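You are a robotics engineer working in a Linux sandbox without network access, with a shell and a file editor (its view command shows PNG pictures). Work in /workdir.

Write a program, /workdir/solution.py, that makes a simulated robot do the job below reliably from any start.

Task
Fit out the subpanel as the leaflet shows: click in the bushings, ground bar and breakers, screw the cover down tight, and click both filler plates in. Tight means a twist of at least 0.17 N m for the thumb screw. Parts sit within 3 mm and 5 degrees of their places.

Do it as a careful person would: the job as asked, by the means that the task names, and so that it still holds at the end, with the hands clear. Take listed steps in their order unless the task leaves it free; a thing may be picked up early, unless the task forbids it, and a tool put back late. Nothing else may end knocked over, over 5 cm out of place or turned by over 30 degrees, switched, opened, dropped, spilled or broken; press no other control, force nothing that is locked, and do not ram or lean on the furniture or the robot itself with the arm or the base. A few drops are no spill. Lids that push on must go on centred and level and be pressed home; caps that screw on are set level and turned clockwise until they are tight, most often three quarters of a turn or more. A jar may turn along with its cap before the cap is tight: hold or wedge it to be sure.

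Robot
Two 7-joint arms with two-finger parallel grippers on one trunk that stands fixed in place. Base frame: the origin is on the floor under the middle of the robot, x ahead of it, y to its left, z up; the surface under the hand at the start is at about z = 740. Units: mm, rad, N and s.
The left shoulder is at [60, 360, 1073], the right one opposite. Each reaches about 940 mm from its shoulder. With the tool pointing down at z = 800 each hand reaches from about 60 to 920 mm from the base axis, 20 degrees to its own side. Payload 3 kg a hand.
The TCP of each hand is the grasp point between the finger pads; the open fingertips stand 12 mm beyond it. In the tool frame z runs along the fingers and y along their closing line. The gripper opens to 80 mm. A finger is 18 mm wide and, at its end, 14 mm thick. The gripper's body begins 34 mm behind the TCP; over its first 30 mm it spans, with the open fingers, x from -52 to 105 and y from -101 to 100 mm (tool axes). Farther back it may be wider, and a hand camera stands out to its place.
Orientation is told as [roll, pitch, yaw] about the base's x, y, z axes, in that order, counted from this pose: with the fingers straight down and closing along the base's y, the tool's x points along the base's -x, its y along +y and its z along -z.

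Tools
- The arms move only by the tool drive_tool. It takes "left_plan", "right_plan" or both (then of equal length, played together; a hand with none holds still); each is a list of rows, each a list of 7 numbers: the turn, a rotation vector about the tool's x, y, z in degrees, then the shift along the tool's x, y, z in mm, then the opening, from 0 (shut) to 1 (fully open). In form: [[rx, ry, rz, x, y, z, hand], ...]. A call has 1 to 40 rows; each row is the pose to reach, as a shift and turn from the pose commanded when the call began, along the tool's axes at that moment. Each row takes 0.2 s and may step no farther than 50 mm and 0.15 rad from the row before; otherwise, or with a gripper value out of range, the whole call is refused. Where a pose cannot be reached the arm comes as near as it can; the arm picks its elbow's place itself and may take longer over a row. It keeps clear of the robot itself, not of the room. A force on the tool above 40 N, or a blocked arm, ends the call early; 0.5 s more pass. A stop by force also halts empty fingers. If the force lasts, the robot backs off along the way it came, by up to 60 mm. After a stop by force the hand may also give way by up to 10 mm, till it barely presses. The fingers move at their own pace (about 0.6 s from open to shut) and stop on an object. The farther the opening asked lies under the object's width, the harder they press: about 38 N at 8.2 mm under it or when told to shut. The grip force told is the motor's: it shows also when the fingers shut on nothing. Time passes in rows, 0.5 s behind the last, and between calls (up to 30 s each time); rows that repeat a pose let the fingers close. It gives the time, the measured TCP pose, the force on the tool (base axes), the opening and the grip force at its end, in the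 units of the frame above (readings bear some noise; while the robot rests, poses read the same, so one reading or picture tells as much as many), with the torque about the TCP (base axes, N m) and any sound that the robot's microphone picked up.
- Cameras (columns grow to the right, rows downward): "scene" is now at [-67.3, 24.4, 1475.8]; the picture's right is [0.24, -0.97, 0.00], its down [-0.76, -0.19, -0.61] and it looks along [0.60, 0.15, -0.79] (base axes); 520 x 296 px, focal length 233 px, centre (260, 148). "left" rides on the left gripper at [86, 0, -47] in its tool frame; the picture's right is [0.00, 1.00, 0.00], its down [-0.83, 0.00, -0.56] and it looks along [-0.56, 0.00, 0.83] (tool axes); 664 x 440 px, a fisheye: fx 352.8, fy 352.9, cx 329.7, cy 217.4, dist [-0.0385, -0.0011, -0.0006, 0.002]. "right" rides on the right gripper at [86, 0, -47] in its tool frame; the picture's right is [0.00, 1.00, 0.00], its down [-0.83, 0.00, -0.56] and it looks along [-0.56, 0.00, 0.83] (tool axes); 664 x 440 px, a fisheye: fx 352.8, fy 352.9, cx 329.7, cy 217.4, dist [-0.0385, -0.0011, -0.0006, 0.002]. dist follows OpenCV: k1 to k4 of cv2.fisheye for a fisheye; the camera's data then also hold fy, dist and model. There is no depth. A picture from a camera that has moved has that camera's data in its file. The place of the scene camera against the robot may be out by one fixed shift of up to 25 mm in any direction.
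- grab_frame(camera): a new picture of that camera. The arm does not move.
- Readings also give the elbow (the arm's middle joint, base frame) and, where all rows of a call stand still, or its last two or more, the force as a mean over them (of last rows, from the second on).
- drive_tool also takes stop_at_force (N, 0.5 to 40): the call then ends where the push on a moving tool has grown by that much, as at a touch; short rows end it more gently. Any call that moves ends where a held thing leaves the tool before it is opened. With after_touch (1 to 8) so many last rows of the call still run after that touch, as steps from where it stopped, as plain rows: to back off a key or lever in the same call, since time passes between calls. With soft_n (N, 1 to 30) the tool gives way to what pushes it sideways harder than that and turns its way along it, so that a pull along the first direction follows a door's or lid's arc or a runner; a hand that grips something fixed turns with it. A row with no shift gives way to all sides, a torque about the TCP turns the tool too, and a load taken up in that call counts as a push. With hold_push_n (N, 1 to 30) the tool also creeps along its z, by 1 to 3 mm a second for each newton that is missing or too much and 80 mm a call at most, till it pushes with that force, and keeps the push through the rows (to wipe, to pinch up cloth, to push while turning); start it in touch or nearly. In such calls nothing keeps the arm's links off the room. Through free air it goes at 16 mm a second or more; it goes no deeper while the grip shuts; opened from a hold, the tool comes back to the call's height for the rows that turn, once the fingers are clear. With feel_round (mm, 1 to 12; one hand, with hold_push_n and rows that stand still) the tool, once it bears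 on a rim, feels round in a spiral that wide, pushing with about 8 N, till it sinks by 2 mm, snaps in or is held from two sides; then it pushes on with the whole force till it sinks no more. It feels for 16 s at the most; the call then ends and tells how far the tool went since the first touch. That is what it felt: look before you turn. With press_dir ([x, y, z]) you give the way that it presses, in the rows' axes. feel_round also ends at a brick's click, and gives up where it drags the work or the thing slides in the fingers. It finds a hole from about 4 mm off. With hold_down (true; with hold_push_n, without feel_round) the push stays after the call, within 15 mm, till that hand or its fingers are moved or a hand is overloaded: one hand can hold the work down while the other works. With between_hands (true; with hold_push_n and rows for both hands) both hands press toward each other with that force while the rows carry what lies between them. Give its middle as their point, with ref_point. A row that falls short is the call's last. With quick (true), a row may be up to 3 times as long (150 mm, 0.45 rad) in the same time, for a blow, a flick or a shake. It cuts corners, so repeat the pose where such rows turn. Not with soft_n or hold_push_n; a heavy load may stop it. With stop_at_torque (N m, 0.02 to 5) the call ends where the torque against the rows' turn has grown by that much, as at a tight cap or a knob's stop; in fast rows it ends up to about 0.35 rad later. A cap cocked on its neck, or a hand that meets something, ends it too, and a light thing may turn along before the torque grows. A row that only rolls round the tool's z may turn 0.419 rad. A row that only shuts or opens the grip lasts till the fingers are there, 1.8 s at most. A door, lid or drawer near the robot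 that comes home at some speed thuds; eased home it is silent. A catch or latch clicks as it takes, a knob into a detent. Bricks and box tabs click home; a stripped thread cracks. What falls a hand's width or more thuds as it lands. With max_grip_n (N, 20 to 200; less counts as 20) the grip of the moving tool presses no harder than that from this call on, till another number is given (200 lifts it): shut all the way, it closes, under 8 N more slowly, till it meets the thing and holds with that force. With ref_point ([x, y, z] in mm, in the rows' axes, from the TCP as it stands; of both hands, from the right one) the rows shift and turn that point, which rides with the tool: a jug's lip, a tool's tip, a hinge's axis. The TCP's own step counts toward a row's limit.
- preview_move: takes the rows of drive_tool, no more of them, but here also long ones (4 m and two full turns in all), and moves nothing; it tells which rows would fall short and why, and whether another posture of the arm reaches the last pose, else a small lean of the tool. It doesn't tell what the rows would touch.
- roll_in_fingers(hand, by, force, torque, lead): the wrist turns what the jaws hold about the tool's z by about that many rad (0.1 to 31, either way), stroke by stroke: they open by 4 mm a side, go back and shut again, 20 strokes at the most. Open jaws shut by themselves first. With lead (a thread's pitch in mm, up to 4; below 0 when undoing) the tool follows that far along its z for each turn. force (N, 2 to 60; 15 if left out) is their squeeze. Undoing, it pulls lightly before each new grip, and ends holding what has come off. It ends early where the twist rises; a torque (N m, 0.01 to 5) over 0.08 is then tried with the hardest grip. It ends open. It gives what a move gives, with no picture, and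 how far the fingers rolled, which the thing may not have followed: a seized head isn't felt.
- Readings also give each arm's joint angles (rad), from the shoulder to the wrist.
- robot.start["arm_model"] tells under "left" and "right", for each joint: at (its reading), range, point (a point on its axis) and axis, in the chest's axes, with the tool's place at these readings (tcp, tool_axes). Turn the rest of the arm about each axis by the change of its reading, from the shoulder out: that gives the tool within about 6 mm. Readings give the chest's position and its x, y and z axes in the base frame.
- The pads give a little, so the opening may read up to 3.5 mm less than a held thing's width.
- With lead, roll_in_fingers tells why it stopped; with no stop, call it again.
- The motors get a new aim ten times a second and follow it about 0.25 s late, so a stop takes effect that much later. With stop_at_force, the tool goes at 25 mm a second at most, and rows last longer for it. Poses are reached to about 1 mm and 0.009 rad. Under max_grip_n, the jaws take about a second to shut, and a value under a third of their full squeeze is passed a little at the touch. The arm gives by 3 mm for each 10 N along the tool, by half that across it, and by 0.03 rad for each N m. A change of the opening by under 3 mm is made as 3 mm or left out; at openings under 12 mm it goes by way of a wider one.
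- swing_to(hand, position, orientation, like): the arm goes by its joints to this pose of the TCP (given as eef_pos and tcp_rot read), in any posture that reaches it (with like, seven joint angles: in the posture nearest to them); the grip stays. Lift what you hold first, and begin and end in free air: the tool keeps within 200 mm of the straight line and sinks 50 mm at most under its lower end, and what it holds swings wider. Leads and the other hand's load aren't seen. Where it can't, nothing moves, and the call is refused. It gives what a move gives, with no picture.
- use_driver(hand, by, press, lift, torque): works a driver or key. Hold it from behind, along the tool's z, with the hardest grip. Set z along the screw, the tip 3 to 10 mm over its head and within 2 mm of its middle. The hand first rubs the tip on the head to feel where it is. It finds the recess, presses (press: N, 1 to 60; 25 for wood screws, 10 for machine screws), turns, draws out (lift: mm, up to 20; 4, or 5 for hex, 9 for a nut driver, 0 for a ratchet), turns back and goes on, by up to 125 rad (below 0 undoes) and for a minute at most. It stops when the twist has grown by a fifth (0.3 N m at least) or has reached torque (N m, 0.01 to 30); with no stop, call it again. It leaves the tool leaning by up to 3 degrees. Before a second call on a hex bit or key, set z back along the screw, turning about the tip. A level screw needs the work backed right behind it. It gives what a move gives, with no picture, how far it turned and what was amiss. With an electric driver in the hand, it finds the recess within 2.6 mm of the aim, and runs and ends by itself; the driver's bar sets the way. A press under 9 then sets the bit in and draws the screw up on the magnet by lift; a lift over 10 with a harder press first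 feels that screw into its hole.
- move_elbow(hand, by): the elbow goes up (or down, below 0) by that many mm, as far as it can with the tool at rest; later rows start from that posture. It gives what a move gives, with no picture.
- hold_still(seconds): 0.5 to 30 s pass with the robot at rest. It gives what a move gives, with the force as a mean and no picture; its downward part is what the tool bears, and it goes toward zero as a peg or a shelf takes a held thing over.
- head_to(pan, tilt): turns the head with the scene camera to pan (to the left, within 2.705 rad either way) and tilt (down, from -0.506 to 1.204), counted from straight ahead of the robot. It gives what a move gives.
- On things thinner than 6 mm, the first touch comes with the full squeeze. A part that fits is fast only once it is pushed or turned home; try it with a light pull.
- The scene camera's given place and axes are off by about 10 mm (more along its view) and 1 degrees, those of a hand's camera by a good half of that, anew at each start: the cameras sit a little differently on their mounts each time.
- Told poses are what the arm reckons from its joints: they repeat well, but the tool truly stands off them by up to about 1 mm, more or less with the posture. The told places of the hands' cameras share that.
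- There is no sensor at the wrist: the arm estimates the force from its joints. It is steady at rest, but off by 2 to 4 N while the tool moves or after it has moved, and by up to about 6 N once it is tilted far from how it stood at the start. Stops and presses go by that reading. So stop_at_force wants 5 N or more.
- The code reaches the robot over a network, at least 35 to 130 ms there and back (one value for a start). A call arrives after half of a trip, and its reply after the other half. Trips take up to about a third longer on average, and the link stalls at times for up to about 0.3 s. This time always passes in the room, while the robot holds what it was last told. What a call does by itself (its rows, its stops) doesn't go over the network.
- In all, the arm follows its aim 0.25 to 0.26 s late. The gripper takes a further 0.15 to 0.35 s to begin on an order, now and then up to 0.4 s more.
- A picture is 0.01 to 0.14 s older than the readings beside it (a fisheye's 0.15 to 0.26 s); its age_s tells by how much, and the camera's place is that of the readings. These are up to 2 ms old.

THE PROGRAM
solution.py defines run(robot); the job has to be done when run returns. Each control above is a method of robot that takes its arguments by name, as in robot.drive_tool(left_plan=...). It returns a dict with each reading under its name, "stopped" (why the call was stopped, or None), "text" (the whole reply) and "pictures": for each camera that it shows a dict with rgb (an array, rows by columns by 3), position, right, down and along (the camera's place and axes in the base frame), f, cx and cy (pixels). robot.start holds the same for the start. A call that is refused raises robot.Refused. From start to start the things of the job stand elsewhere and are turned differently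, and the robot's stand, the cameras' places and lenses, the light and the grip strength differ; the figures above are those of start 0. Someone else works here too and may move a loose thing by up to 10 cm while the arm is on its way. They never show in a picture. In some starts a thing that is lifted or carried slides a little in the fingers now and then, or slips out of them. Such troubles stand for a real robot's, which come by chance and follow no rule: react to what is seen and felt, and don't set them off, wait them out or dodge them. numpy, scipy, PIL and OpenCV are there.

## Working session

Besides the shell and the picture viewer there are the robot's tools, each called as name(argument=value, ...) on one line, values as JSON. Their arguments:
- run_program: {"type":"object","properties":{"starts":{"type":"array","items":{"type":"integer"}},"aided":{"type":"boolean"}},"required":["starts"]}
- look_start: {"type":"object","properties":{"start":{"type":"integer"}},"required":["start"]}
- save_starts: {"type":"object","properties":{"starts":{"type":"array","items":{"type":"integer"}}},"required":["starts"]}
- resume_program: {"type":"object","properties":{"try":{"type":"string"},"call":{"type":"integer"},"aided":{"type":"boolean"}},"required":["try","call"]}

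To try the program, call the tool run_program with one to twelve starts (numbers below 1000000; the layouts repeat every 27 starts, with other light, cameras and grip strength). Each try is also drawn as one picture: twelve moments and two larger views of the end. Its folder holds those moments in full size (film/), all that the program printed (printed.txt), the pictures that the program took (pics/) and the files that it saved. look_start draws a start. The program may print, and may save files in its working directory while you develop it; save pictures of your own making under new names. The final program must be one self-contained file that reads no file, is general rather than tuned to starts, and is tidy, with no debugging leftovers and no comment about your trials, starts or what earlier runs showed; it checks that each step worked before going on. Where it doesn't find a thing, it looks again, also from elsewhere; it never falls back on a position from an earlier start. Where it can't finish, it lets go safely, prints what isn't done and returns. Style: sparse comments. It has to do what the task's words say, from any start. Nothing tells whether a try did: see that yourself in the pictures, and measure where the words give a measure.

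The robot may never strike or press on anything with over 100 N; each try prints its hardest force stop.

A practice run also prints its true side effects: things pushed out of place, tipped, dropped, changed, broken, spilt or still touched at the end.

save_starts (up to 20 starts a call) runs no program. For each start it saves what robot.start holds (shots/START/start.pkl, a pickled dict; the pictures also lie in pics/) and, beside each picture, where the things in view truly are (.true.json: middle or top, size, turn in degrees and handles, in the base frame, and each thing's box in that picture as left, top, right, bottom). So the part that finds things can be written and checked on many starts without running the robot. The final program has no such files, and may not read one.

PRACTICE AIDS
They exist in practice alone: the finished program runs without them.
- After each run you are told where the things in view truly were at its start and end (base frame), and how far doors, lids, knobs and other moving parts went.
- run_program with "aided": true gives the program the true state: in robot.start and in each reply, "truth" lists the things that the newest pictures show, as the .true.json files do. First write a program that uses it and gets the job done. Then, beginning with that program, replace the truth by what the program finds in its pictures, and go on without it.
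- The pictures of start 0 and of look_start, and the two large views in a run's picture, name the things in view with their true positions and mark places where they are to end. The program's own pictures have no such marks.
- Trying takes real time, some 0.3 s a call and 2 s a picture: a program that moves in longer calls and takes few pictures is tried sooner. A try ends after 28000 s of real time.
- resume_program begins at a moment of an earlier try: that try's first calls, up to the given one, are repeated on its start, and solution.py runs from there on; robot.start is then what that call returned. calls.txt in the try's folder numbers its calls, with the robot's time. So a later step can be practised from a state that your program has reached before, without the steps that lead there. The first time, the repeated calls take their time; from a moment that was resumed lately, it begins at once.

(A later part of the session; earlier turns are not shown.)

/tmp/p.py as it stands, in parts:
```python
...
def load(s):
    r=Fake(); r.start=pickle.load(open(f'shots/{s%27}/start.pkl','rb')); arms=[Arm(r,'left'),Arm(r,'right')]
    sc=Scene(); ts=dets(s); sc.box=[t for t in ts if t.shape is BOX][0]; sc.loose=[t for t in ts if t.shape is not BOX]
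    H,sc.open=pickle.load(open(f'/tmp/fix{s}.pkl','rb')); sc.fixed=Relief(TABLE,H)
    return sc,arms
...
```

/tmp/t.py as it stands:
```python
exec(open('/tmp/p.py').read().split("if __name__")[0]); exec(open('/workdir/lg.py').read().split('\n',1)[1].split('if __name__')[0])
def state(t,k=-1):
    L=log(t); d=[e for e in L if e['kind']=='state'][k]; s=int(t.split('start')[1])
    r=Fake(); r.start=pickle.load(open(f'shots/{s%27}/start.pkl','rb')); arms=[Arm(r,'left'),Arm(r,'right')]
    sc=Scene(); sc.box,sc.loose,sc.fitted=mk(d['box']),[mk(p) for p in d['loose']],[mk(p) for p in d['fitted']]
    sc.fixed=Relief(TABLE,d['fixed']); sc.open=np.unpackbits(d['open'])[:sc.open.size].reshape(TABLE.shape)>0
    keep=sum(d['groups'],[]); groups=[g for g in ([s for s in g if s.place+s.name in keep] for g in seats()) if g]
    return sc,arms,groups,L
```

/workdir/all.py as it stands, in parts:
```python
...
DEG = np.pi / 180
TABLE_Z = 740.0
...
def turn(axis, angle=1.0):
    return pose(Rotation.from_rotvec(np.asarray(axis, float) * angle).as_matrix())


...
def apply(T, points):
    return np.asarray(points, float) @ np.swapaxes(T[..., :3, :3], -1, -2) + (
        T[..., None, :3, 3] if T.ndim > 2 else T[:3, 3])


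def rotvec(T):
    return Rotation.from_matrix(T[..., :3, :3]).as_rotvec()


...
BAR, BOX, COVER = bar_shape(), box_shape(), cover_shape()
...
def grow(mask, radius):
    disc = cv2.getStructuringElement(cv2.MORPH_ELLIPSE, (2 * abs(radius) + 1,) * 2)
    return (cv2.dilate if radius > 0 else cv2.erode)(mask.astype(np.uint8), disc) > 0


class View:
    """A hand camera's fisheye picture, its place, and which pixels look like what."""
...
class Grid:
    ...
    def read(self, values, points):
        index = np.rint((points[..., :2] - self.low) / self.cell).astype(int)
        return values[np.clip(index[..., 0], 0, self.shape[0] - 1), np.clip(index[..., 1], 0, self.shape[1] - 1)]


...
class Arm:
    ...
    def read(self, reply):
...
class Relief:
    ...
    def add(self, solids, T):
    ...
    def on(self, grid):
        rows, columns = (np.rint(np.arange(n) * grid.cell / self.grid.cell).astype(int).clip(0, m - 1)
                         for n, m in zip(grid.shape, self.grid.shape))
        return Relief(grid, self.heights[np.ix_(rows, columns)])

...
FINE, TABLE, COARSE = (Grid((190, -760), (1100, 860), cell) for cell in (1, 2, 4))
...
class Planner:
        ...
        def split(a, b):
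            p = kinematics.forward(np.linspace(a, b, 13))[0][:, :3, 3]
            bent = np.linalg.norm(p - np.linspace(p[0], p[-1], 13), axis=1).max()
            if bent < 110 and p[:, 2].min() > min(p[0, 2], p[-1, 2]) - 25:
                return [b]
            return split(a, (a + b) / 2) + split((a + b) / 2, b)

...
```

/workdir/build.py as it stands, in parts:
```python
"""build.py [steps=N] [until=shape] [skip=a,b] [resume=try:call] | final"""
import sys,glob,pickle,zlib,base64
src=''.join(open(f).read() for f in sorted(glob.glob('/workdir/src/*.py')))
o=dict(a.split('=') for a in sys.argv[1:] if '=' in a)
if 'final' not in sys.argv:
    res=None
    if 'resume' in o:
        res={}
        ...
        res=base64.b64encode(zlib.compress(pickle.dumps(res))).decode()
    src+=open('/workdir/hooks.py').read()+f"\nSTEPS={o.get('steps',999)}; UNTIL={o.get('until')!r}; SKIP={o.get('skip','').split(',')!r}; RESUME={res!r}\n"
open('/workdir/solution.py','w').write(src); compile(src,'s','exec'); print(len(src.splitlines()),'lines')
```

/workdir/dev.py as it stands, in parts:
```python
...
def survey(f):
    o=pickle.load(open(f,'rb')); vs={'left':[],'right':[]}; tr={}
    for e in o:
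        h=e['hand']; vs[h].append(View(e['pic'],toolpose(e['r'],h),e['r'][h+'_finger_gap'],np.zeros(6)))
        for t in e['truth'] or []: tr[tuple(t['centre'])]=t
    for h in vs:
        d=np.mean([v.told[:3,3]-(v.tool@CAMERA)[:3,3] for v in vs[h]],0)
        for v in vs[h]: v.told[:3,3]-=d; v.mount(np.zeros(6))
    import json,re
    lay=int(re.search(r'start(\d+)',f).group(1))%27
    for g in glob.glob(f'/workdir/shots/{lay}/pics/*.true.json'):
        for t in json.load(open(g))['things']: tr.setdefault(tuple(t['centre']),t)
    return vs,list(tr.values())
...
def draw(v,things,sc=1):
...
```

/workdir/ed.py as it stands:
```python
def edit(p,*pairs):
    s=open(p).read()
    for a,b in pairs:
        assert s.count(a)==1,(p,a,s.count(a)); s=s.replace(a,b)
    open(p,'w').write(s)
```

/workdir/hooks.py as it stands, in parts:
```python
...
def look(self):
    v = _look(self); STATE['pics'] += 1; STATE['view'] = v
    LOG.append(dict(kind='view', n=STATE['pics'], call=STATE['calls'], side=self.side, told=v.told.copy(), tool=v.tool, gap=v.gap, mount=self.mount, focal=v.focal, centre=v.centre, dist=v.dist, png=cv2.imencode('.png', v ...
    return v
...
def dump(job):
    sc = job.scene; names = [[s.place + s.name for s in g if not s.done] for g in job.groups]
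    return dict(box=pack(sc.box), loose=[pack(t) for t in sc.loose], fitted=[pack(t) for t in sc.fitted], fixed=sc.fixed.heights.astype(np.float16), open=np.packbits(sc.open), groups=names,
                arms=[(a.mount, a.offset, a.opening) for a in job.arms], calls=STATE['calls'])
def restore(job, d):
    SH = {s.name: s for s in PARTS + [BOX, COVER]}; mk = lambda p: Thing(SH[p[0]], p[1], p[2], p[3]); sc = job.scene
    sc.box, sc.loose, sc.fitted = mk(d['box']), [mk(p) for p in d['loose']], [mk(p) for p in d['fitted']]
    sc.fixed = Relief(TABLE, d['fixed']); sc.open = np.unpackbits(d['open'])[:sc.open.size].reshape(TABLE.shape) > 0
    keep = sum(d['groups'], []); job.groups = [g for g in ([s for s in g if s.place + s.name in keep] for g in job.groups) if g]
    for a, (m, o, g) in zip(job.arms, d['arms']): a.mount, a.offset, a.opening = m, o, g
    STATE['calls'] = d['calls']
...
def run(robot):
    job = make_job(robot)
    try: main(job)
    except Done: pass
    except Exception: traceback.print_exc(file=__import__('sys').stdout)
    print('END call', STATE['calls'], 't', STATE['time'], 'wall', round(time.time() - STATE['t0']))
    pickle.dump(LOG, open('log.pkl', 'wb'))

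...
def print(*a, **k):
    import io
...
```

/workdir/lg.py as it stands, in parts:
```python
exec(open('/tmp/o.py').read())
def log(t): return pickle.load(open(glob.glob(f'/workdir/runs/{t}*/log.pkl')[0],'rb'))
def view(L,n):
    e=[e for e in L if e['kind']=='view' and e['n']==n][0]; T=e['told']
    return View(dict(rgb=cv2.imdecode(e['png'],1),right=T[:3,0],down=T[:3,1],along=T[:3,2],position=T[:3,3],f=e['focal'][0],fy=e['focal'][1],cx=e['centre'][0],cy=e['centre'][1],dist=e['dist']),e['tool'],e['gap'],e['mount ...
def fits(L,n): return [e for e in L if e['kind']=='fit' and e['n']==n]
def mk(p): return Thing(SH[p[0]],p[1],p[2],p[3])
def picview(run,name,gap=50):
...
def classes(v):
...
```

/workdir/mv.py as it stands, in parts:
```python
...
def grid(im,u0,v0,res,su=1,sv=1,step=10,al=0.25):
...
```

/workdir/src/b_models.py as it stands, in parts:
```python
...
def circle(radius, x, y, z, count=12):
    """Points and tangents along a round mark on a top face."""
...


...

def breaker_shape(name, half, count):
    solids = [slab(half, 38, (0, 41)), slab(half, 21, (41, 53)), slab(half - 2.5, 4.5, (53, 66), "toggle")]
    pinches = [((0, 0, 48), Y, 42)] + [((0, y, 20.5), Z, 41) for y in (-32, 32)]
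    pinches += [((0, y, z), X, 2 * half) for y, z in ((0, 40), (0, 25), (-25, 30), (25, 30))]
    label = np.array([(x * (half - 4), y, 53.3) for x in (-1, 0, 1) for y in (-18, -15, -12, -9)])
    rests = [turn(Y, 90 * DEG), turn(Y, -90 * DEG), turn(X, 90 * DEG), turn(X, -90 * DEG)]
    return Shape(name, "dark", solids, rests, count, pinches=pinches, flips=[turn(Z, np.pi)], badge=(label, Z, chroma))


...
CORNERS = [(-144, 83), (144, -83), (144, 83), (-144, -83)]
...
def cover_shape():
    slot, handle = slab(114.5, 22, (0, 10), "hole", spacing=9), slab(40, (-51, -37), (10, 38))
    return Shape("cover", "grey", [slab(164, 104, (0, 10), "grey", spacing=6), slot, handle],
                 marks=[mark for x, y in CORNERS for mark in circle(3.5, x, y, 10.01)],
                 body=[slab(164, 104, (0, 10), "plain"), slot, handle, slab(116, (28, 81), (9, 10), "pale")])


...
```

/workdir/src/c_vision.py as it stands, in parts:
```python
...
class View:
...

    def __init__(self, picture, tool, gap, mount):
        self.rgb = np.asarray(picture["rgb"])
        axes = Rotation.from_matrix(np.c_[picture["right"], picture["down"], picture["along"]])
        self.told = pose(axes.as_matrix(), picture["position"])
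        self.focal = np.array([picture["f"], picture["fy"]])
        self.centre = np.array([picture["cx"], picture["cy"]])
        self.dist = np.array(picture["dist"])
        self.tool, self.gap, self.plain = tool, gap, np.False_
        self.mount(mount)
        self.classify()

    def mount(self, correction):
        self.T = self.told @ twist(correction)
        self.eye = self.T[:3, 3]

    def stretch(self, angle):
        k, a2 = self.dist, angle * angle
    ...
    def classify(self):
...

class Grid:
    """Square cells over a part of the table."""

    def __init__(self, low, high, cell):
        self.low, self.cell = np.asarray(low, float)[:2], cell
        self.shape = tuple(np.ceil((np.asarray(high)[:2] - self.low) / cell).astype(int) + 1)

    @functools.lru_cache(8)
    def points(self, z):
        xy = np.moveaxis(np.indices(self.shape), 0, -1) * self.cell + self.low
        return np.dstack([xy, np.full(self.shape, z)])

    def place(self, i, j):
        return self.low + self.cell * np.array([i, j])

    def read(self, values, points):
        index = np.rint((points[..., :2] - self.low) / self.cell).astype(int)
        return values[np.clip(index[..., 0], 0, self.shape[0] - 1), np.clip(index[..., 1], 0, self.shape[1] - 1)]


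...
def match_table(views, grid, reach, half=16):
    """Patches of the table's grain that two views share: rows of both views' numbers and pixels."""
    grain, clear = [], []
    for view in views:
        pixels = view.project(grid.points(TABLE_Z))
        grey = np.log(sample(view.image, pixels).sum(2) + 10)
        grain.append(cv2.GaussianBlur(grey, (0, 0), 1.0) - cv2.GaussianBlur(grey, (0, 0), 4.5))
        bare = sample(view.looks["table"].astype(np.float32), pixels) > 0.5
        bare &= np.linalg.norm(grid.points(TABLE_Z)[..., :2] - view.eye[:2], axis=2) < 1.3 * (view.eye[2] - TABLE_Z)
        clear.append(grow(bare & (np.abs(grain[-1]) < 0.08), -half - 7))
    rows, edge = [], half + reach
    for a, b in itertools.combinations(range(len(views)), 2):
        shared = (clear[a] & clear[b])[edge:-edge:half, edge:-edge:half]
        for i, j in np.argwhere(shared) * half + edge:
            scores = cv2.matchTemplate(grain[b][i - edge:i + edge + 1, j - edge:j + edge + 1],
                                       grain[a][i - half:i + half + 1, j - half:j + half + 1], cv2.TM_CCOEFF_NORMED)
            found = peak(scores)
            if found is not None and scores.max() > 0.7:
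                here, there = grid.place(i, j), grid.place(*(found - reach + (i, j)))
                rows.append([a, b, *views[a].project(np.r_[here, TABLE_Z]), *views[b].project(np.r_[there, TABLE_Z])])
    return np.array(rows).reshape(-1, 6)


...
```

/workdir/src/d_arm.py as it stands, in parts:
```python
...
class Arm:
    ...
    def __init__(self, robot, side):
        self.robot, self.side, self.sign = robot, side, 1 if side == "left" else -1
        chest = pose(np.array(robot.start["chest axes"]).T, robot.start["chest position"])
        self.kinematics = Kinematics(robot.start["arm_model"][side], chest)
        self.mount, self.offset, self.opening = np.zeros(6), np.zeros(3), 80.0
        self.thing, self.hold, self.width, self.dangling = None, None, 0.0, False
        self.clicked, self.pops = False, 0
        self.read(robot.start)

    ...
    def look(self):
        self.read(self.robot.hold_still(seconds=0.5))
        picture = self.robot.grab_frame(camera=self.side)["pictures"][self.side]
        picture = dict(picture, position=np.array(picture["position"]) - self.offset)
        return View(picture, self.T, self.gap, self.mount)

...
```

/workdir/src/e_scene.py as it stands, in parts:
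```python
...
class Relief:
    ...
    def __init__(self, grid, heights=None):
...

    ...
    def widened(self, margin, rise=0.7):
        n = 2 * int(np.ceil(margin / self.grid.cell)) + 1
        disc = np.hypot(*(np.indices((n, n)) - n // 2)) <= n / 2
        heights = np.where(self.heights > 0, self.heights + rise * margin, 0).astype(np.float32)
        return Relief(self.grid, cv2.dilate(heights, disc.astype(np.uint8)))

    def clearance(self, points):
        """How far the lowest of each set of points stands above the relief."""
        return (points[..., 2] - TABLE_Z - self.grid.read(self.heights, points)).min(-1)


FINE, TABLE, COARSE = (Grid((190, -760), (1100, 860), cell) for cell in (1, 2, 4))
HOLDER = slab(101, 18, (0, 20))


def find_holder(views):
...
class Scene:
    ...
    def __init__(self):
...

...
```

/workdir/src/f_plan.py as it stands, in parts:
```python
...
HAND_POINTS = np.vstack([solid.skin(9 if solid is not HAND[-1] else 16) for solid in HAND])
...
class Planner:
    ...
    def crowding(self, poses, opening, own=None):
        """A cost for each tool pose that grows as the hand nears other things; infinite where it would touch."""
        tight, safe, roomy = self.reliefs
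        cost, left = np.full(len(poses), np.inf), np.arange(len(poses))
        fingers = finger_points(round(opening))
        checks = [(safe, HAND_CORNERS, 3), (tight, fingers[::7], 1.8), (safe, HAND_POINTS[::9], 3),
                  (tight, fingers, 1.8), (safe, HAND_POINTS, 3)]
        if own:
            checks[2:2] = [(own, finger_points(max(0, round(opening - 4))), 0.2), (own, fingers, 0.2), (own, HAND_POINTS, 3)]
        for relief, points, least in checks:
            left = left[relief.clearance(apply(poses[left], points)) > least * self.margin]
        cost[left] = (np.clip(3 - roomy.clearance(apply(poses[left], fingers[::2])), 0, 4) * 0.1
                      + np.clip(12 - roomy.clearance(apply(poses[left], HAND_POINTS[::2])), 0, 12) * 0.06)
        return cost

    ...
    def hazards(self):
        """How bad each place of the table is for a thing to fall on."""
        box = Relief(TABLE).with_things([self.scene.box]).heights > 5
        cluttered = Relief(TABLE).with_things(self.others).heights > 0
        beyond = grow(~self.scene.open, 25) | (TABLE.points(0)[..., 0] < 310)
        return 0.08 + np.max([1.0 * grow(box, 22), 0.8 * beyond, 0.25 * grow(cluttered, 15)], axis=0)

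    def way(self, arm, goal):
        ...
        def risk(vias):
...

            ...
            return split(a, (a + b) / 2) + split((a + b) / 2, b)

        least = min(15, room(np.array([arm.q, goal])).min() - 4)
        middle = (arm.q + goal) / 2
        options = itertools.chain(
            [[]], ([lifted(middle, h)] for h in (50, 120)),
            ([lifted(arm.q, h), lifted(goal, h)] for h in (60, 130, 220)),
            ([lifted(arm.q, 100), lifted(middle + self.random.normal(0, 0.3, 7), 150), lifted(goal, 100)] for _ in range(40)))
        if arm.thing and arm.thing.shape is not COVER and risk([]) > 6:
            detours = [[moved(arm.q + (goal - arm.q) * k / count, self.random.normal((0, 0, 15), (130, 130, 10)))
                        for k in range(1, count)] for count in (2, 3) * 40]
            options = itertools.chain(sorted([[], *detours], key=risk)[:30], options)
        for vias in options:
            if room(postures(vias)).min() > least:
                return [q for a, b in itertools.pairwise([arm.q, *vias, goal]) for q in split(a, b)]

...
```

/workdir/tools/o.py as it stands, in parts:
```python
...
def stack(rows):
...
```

View /tmp/a.png

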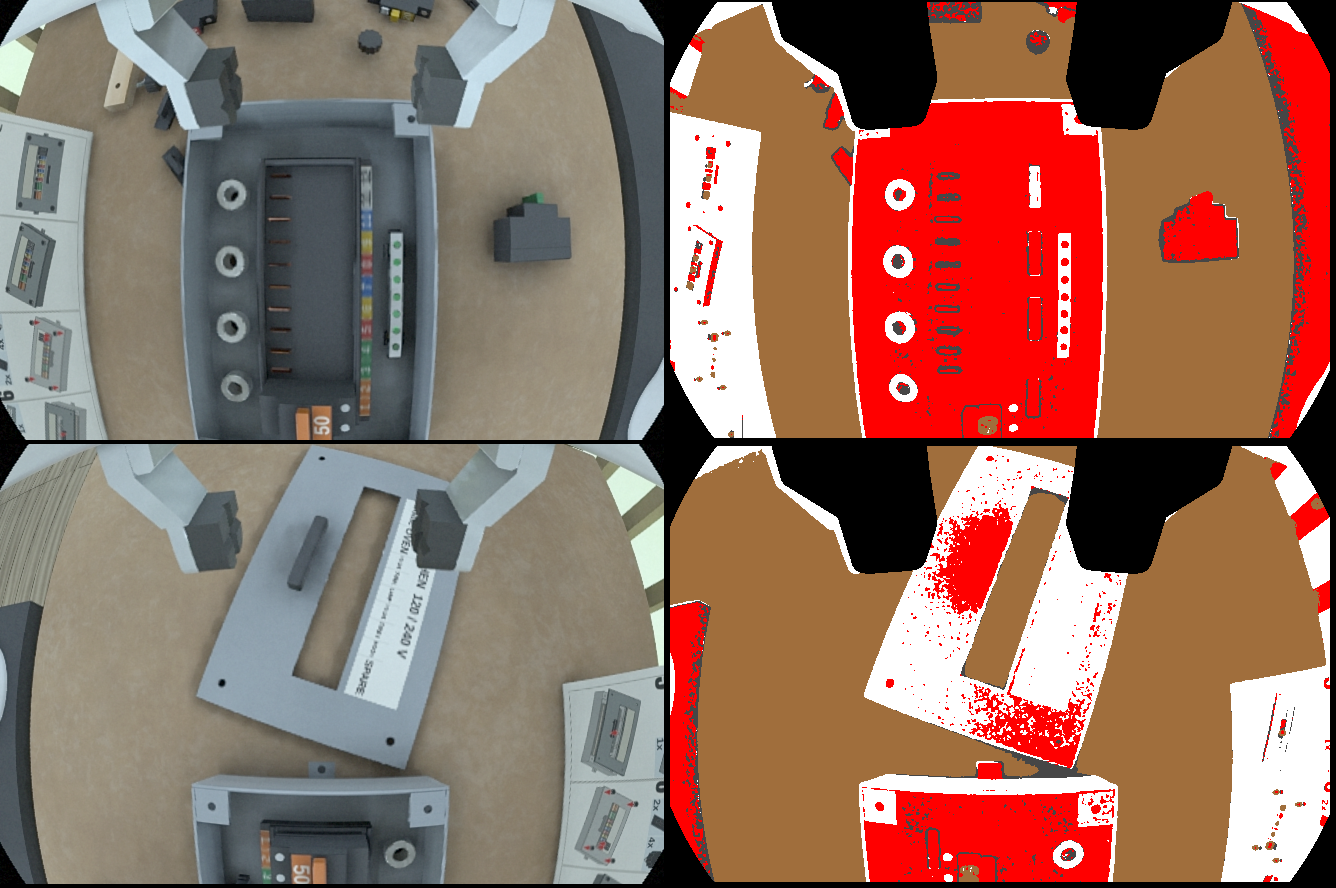

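```bash
cd /workdir && export OMP_NUM_THREADS=1 OPENBLAS_NUM_THREADS=1 && cat > /tmp/w.py <<'E'
exec(open('/tmp/t.py').read())
import re
rows=[]; seen=set()
for r in sorted(glob.glob('runs/0[123]*_start*')):
    s=int(r.split('start')[1].split('_')[0])
    if s in seen: continue
    for side in ('left','right'):
        fs=sorted(glob.glob(f'{r}/pics/*_{side}.png'),key=lambda f:int(os.path.basename(f).split('_')[0]))
        if len(fs)<9: continue
        seen.add(s); T=[];F=[];D=[]
        for f in fs[1:9:2]:
            im=cv2.GaussianBlur(cv2.imread(f)[...,::-1].astype(np.float32),(0,0),1.0)
            c=im[40:300,180:480].reshape(-1,3); w=(c[:,0]-c[:,2])/(c.sum(1)+10); m=w>np.percentile(w,80)-0.05
            T.append(np.median(c[m],0)); d=(w<np.percentile(w,80)-0.12)&(c.sum(1)<0.5*T[-1].sum()); D.append(np.median(c[d],0) if d.sum()>300 else np.full(3,np.nan))
            f_=np.vstack([im[400:425,100:130].reshape(-1,3),im[400:425,530:560].reshape(-1,3)]); F.append(np.median(f_,0))
        T,F,D=np.median(T,0),np.median(F,0),np.nanmedian(D,0); rows.append([s,side=='left',*np.log(T[[0,2]]/T[1]),*np.log(F[[0,2]]/F[1]),*np.log(D[[0,2]]/D[1]),T.sum(),F.sum(),D.sum()])
R=np.array(rows); np.save('/tmp/w.npy',R); print(len(R))
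for n,v in (('table',R[:,2:4]),('finger',R[:,4:6]),('dark',R[:,6:8]),('table-finger',R[:,2:4]-R[:,4:6]),('dark-table',R[:,6:8]-R[:,2:4]),('dark-finger',R[:,6:8]-R[:,4:6]),('levels',R[:,8:])): print(n,np.nanmean(v,0),'sd',np.nanstd(v,0),np.nanmin(v,0),np.nanmax(v,0))
print(R[np.argsort(R[:,2]-R[:,3])][[0,1,2,3,-3,-2,-1]])
E
python /tmp/w.py 2>&1 | grep -v -i -E 'warn|nanmedian|return'
```

```text
97
table [ 0.24 -0.29] sd [0.05 0.06] [-0.01 -0.39] [ 0.33 -0.02]
finger [-0.01 -0.03] sd [0.03 0.04] [-0.15 -0.18] [0.09 0.08]
dark [ 0.01 -0.04] sd [0.06 0.07] [-0.35 -0.46] [0.1  0.11]
table-finger [ 0.25 -0.26] sd [0.03 0.05] [-0.05 -0.3 ] [0.3  0.17]
dark-table [-0.23  0.25] sd [0.06 0.06] [-0.65 -0.14] [-0.02  0.3 ]
dark-finger [ 0.02 -0.01] sd [0.05 0.07] [-0.38 -0.44] [0.07 0.14]
levels [314.25 450.51 128.96] sd [38.2  72.27 21.31] [128.37 258.56  64.87] [437.57 657.48 173.53]
[[  0.     1.    -0.01  -0.02   0.03  -0.18  -0.04  -0.04 128.37 258.56  95.87]
 [104.     1.     0.09  -0.19  -0.15   0.03  -0.15   0.09 306.74 345.12 125.49]
 [106.     1.     0.16  -0.18  -0.09   0.06  -0.07   0.08 268.81 648.17 120.12]
 [ 12.     0.     0.19  -0.17  -0.06   0.08  -0.01   0.11 291.39 461.82 120.87]
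 [100.     0.     0.29  -0.39   0.02  -0.1    0.04  -0.16 307.47 465.72 138.34]
 [ 34.     0.     0.31  -0.36   0.03  -0.07   0.09  -0.08 304.44 335.18 131.39]
 [ 49.     0.     0.33  -0.36   0.04  -0.07   0.06  -0.14 272.57 365.83 124.32]]
```

```bash
cd /workdir && export OMP_NUM_THREADS=1 OPENBLAS_NUM_THREADS=1 && python - <<'E'
from ed import edit
edit('src/c_vision.py',
("""class Grid:
""","""def white_balance(views):
    \"\"\"Gains for red, green and blue that give the table, which fills most of the views, its usual brown.\"\"\"
    colours = np.log(np.vstack([view.image[view.valid][::50] for view in views]) + 1)
    colours -= colours[:, 1:2]
    table = np.median(colours, axis=0)
    for spread in (0.2, 0.1, 0.1):
        table = np.median(colours[np.linalg.norm(colours - table, axis=1) < spread], axis=0)
    return np.exp((0.24, 0, -0.29) - table)


class Grid:
"""),
("""    def __init__(self, picture, tool, gap, mount):
""","""    def __init__(self, picture, tool, gap, mount, gains=1.0):
"""),
("""        self.mount(mount)
        self.classify()

""","""        self.mount(mount)
        self.balance(gains)

    def balance(self, gains):
        self.rgb = np.rint(self.rgb * gains).clip(0, 255).astype(np.uint8)
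        self.classify()

"""))
edit('src/d_arm.py',
("self.mount, self.offset, self.opening = np.zeros(6), np.zeros(3), 80.0","self.mount, self.offset, self.gains, self.opening = np.zeros(6), np.zeros(3), np.ones(3), 80.0"),
("self.gap, self.mount)","self.gap, self.mount, self.gains)"),
("""        for view in views:
            view.told[:3, 3] -= self.offset
            view.mount(np.zeros(6))
""","""        self.gains = white_balance(views)
        for view in views:
            view.told[:3, 3] -= self.offset
            view.mount(np.zeros(6))
            view.balance(self.gains)
"""))
edit('src/b_models.py',
("""def breaker_shape(""","""def brightness(colours):
    return colours.mean(-1) / 255


def breaker_shape("""),
("""                 marks=[mark for x, y in CORNERS for mark in circle(3.5, x, y, 10.01)],
""","""                 marks=[mark for x, y in CORNERS for mark in circle(3.5, x, y, 10.01)], flips=[turn(Z, np.pi)],
                 badge=(np.array([(x, y, 10.01) for x in range(-100, 101, 20) for y in (35, 55, 75)]), Z, brightness),
"""))
edit('src/e_scene.py',
("""        disc = np.hypot""","""        disc = np.hypot"""),
)
edit('src/f_plan.py',
("""            left = left[relief.clearance(apply(poses[left], points)) > least * self.margin]
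        cost[left] = (np.clip(3 - roomy.clearance(apply(poses[left], fingers[::2])), 0, 4) * 0.1
                      + np.clip(12 - roomy.clearance(apply(poses[left], HAND_POINTS[::2])), 0, 12) * 0.06)
""","""            left = left[relief.under(poses[left], points) > least * self.margin]
        cost[left] = (np.clip(3 - roomy.under(poses[left], fingers[::2]), 0, 4) * 0.1
                      + np.clip(12 - roomy.under(poses[left], HAND_POINTS[::2]), 0, 12) * 0.06)
"""))
edit('src/e_scene.py',
("""        return (points[..., 2] - TABLE_Z - self.grid.read(self.heights, points)).min(-1)
""","""        return (points[..., 2] - TABLE_Z - self.grid.read(self.heights, points)).min(-1)

    def under(self, poses, points):
        \"\"\"The clearance of the points in each of many poses.\"\"\"
        parts = np.array_split(poses, len(poses) * len(points) // 200000 + 1)
        return np.concatenate([self.clearance(apply(part, points)) for part in parts])
"""))
edit('dev.py',("""        for v in vs[h]: v.told[:3,3]-=d; v.mount(np.zeros(6))
""","""        gains=white_balance(vs[h])
        for v in vs[h]: v.told[:3,3]-=d; v.mount(np.zeros(6)); v.balance(gains)
"""))
edit('hooks.py',("arms=[(a.mount, a.offset, a.opening) for a","arms=[(a.mount, a.offset, a.opening, a.gains) for a"),
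("for a, (m, o, g) in zip(job.arms, d['arms']): a.mount, a.offset, a.opening = m, o, g","for a, (m, o, g, *w) in zip(job.arms, d['arms']): a.mount, a.offset, a.opening, a.gains = m, o, g, (w or [np.ones(3)])[0]"),
("png=cv2.imencode('.png', v.rgb)[1]))","gains=self.gains))"),
("print('END call', STATE['calls'], 't', STATE['time'], 'wall', round(time.time() - STATE['t0']))","print('END call', STATE['calls'], 't', STATE['time'], 'wall', round(time.time() - STATE['t0']), 'MB', __import__('resource').getrusage(0).ru_maxrss // 1024)"))
E
ls runs/031_start107/pics | wc -l; python - <<'E'
import pickle
L=pickle.load(open('/workdir/runs/031_start107/log.pkl','rb')); V=[e for e in L if e['kind']=='view']; print(len(V),[(e['call'],e['side']) for e in V[:3]+V[-2:]])
import os; f=sorted(os.listdir('/workdir/runs/031_start107/pics'),key=lambda f:int(f.split('_')[0])); print(f[:14],f[-4:])
E
cat > /tmp/s.py <<'E'
import glob,re,pickle,numpy as np
exec(open('/tmp/t.py').read())
for r in sorted(glob.glob('runs/0*_start*')):
    if r.split('/')[1][:3]=='030' or not os.path.exists(r+'/log.pkl'): continue
    f=r+'/full.txt' if os.path.exists(r+'/full.txt') else r+'/printed.txt'
    if 'left the tool' not in open(f).read(): continue
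    S=[e for e in pickle.load(open(r+'/log.pkl','rb')) if e['kind']=='state']
    for m in re.finditer(r'\[(\d+)\] (\w+) stopped.*left the tool \[?([-\d. ]*)',open(f).read()):
        c=int(m[1]); a=[e for e in S if e['calls']<c]; b=[e for e in S if e['calls']>=c]
        if not a or not b or not m[3].strip(): continue
        p=np.array(m[3].split(),float); new=[mk(t) for t in b[0]['loose'] if min(np.linalg.norm(t[1]-u[1]) for u in a[-1]['loose'] if u[0]==t[0])>12] if all(any(u[0]==t[0] for u in a[-1]['loose']) for t in b[0]['loose']) else []
        print(r[5:],c,m[2],p.round(),[(t.shape.name,(t.middle-p)[:2].round().tolist()) for t in new])
E
python /tmp/s.py
```

```text
222
108 [(4, 'left'), (7, 'left'), (10, 'left'), (1365, 'left'), (1372, 'right')]
['000_scene.png', '000_left.json', '000_left.png', '000_scene.json', '000_right.png', '000_right.json', '005_left.json', '005_left.png', '009_left.json', '009_left.png', '013_left.json', '013_left.png', '017_left.json', '017_left.png'] ['1440_left.png', '1440_left.json', '1447_right.png', '1447_right.json']
028_start90 173 swing_to [ 471. -420.  894.] [('bushing', [8.0, 25.0])]
028_start90 202 swing_to [ 806. -150.  927.] [('bushing', [2.0, 2.0])]
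028_start93 127 swing_to [ 736. -232.  906.] [('bushing', [-2.0, -1.0])]
029_start90 800 swing_to [ 471. -269.  920.] [('breaker', [-68.0, 32.0])]
029_start93 108 swing_to [ 736. -230.  907.] [('bushing', [-28.0, -63.0])]
031_start106 166 swing_to [ 444. -240.  896.] [('bushing', [2.0, 0.0])]
031_start107 473 swing_to [456. 130. 964.] [('breaker', [-46.0, -76.0])]
031_start107 586 swing_to [500. 187. 948.] [('breaker', [-104.0, 35.0])]
031_start107 1178 swing_to [ 448. -166.  927.] [('filler plate', [-114.0, -84.0])]
```

```bash
cd /workdir && export OMP_NUM_THREADS=1 OPENBLAS_NUM_THREADS=1 && python - <<'E'
from ed import edit
edit('src/f_plan.py',
("""        \"\"\"How bad each place of the table is for a thing to fall on.\"\"\"""","""        \"\"\"How bad it is to drop a thing over each place: it may fall into the box, or bounce off the table.\"\"\""""),
("""        beyond = grow(~self.scene.open, 25) | (TABLE.points(0)[..., 0] < 310)
        return 0.08 + np.max([1.0 * grow(box, 22), 0.8 * beyond, 0.25 * grow(cluttered, 15)], axis=0)
""","""        beyond = ~self.scene.open | (TABLE.points(0)[..., 0] < 230)
        return 0.04 + sum(cv2.GaussianBlur(np.float32(weight * mask), (0, 0), spread, borderType=cv2.BORDER_REPLICATE)
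                          for weight, mask, spread in ((1, grow(box, 12), 10), (1.5, beyond, 40), (0.15, cluttered, 15)))
"""),
("risk([]) > 6","risk([]) > 4"),
("(0, 0, 15), (130, 130, 10)","(0, 0, 0), (110, 110, 15)"),
("(2, 3) * 40","(2, 3) * 60"))
edit('lg.py',("""T=e['told']
    return View(dict(rgb=cv2.imdecode(e['png'],1),""","""T=e['told']
    fs=sorted(glob.glob(L[0]['dir']+'/pics/*.png'),key=lambda f:int(os.path.basename(f).split('_')[0]))[3:]
    return View(dict(rgb=cv2.imdecode(e['png'],1) if 'png' in e else cv2.imread(fs[n-1])[...,::-1],"""),
("e['gap'],e['mount'])","e['gap'],e['mount'],e.get('gains',1.0))"),
("def log(t): return pickle.load(open(glob.glob(f'/workdir/runs/{t}*/log.pkl')[0],'rb'))","def log(t):\n    f=glob.glob(f'/workdir/runs/{t}*/log.pkl')[0]; L=pickle.load(open(f,'rb')); L[0]['dir']=f[:-8]; return L"))
E
python /tmp/m.py 2>&1 | cut -c1-500 | tail -2 &
cat > /tmp/q2.py <<'E'
exec(open('/tmp/t.py').read())
fs=sorted(glob.glob('runs/031_start104/pics/*.png'),key=lambda f:int(os.path.basename(f).split('_')[0]))[3:33]
vs={s:[picview('031_start104',os.path.basename(f)[:-4],80) for f in fs if s in f] for s in ('left','right')}
for s in vs: print(s,white_balance(vs[s]))
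g=white_balance(vs['left']); rows=[]
for n in ('871_left','884_left'):
    v=picview('031_start104',n); v.balance(g); rows.append([draw(v,[]),classes(v)])
cv2.imwrite('/tmp/a.png',cv2.resize(stack(rows),None,fx=.6,fy=.6))
E
python /tmp/q2.py; wait
```

```text
left [1.17 1.   0.91]
right [1.   1.   1.01]
27 121 s 34 picks bus0r0>0:0 bar2l7>pass>0:0 PUSH:pla@[708, 252]l19g0L88->31-65j/-64 pla0l15>0:14
{'votes': 52, 'templates': 27, 'candidates': 32, 'detect': 108, 'find_large': 77, 'find_parts': 54, 'grasps': 25, 'grips': 34, 'crowding': 33, 'arm_room': 8, 'reach': 3, 'picks': 73, 'to_table': 33, 'takes': 0, 'to_hand': 2, 'handy_places': 48, 'strokes': 69, 'best_stroke': 0, 'push': 114} 124 587
```

View /tmp/a.png

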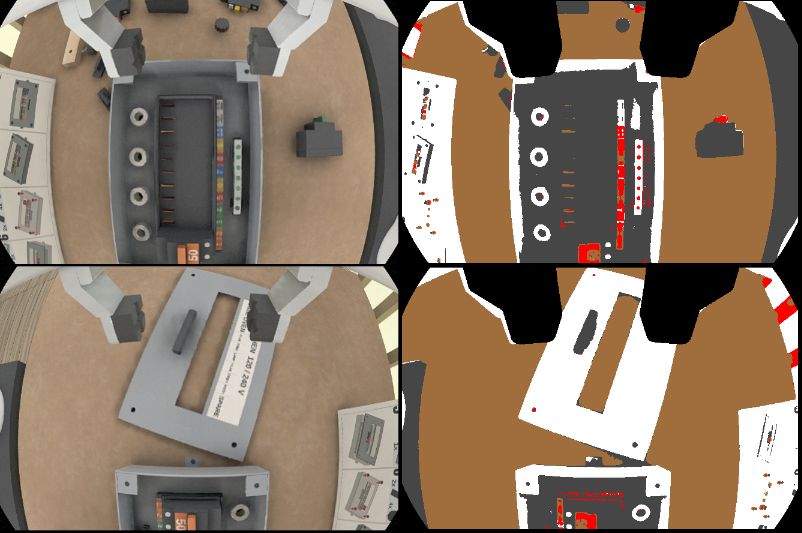

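```bash
cd /workdir && export OMP_NUM_THREADS=1 OPENBLAS_NUM_THREADS=1 && cat >> /tmp/d.py <<'E'
    m=[m for m in tr if m['name']=='panel cover'][0]; dy=(rotvec(big[1].T)[2]/DEG-m['yaw']+180)%360-180
    if abs(dy)>2: print('   COVER',s,dy)
    sys.stdout.flush()
E
(python /tmp/d.py $(seq 27 40) > /tmp/d1.out 2>&1 &  python /tmp/d.py $(seq 41 53) > /tmp/d2.out 2>&1; wait); cat /tmp/d1.out /tmp/d2.out | cut -c1-200
```

```text
Still running in the background as job /tmp/bash_jobs.1000/008d95e2b487 (pid 8234).
```

```bash
cat /tmp/d1.out /tmp/d2.out | cut -c1-200; cd /workdir; python build.py
```

```text
   32 thumb screw 0 [ 840. -167.  758.] [0.04 0.   1.  ] 0.83 ('thumb screw', array([-0.3 , -1.88, -2.71])) 
   33 yellow breaker 2 [ 703. -159.  752.] [ 1.   -0.02 -0.02] 0.74 ('ground fault', array([0.87, 1.5 , 2.6 ])) 
   33 blue breaker 1 [ 884. -261.  749.] [-1. -0.  0.] 0.51 ('fifteen amp ', array([0.75, 4.08, 0.  ])) 
   33 bushing 0 [ 879. -381.  754.] [0.02 0.01 1.  ] 0.87 ('cable bushin', array([1.11, 2.8 , 3.04])) 
   47 ground bar 1 [763. 156. 745.] [0. 1. 0.] 0.69 ('ground bar', array([ 3.72, -0.09,  0.  ])) 
   48 thumb screw 0 [ 841. -176.  758.] [0.01 0.01 1.  ] 0.85  
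   53 thumb screw 0 [ 800. -175.  759.] [ 0.02 -0.    1.  ] 0.96 ('thumb screw', array([ 0.04, -0.01, -1.76])) 
2579 lines
```

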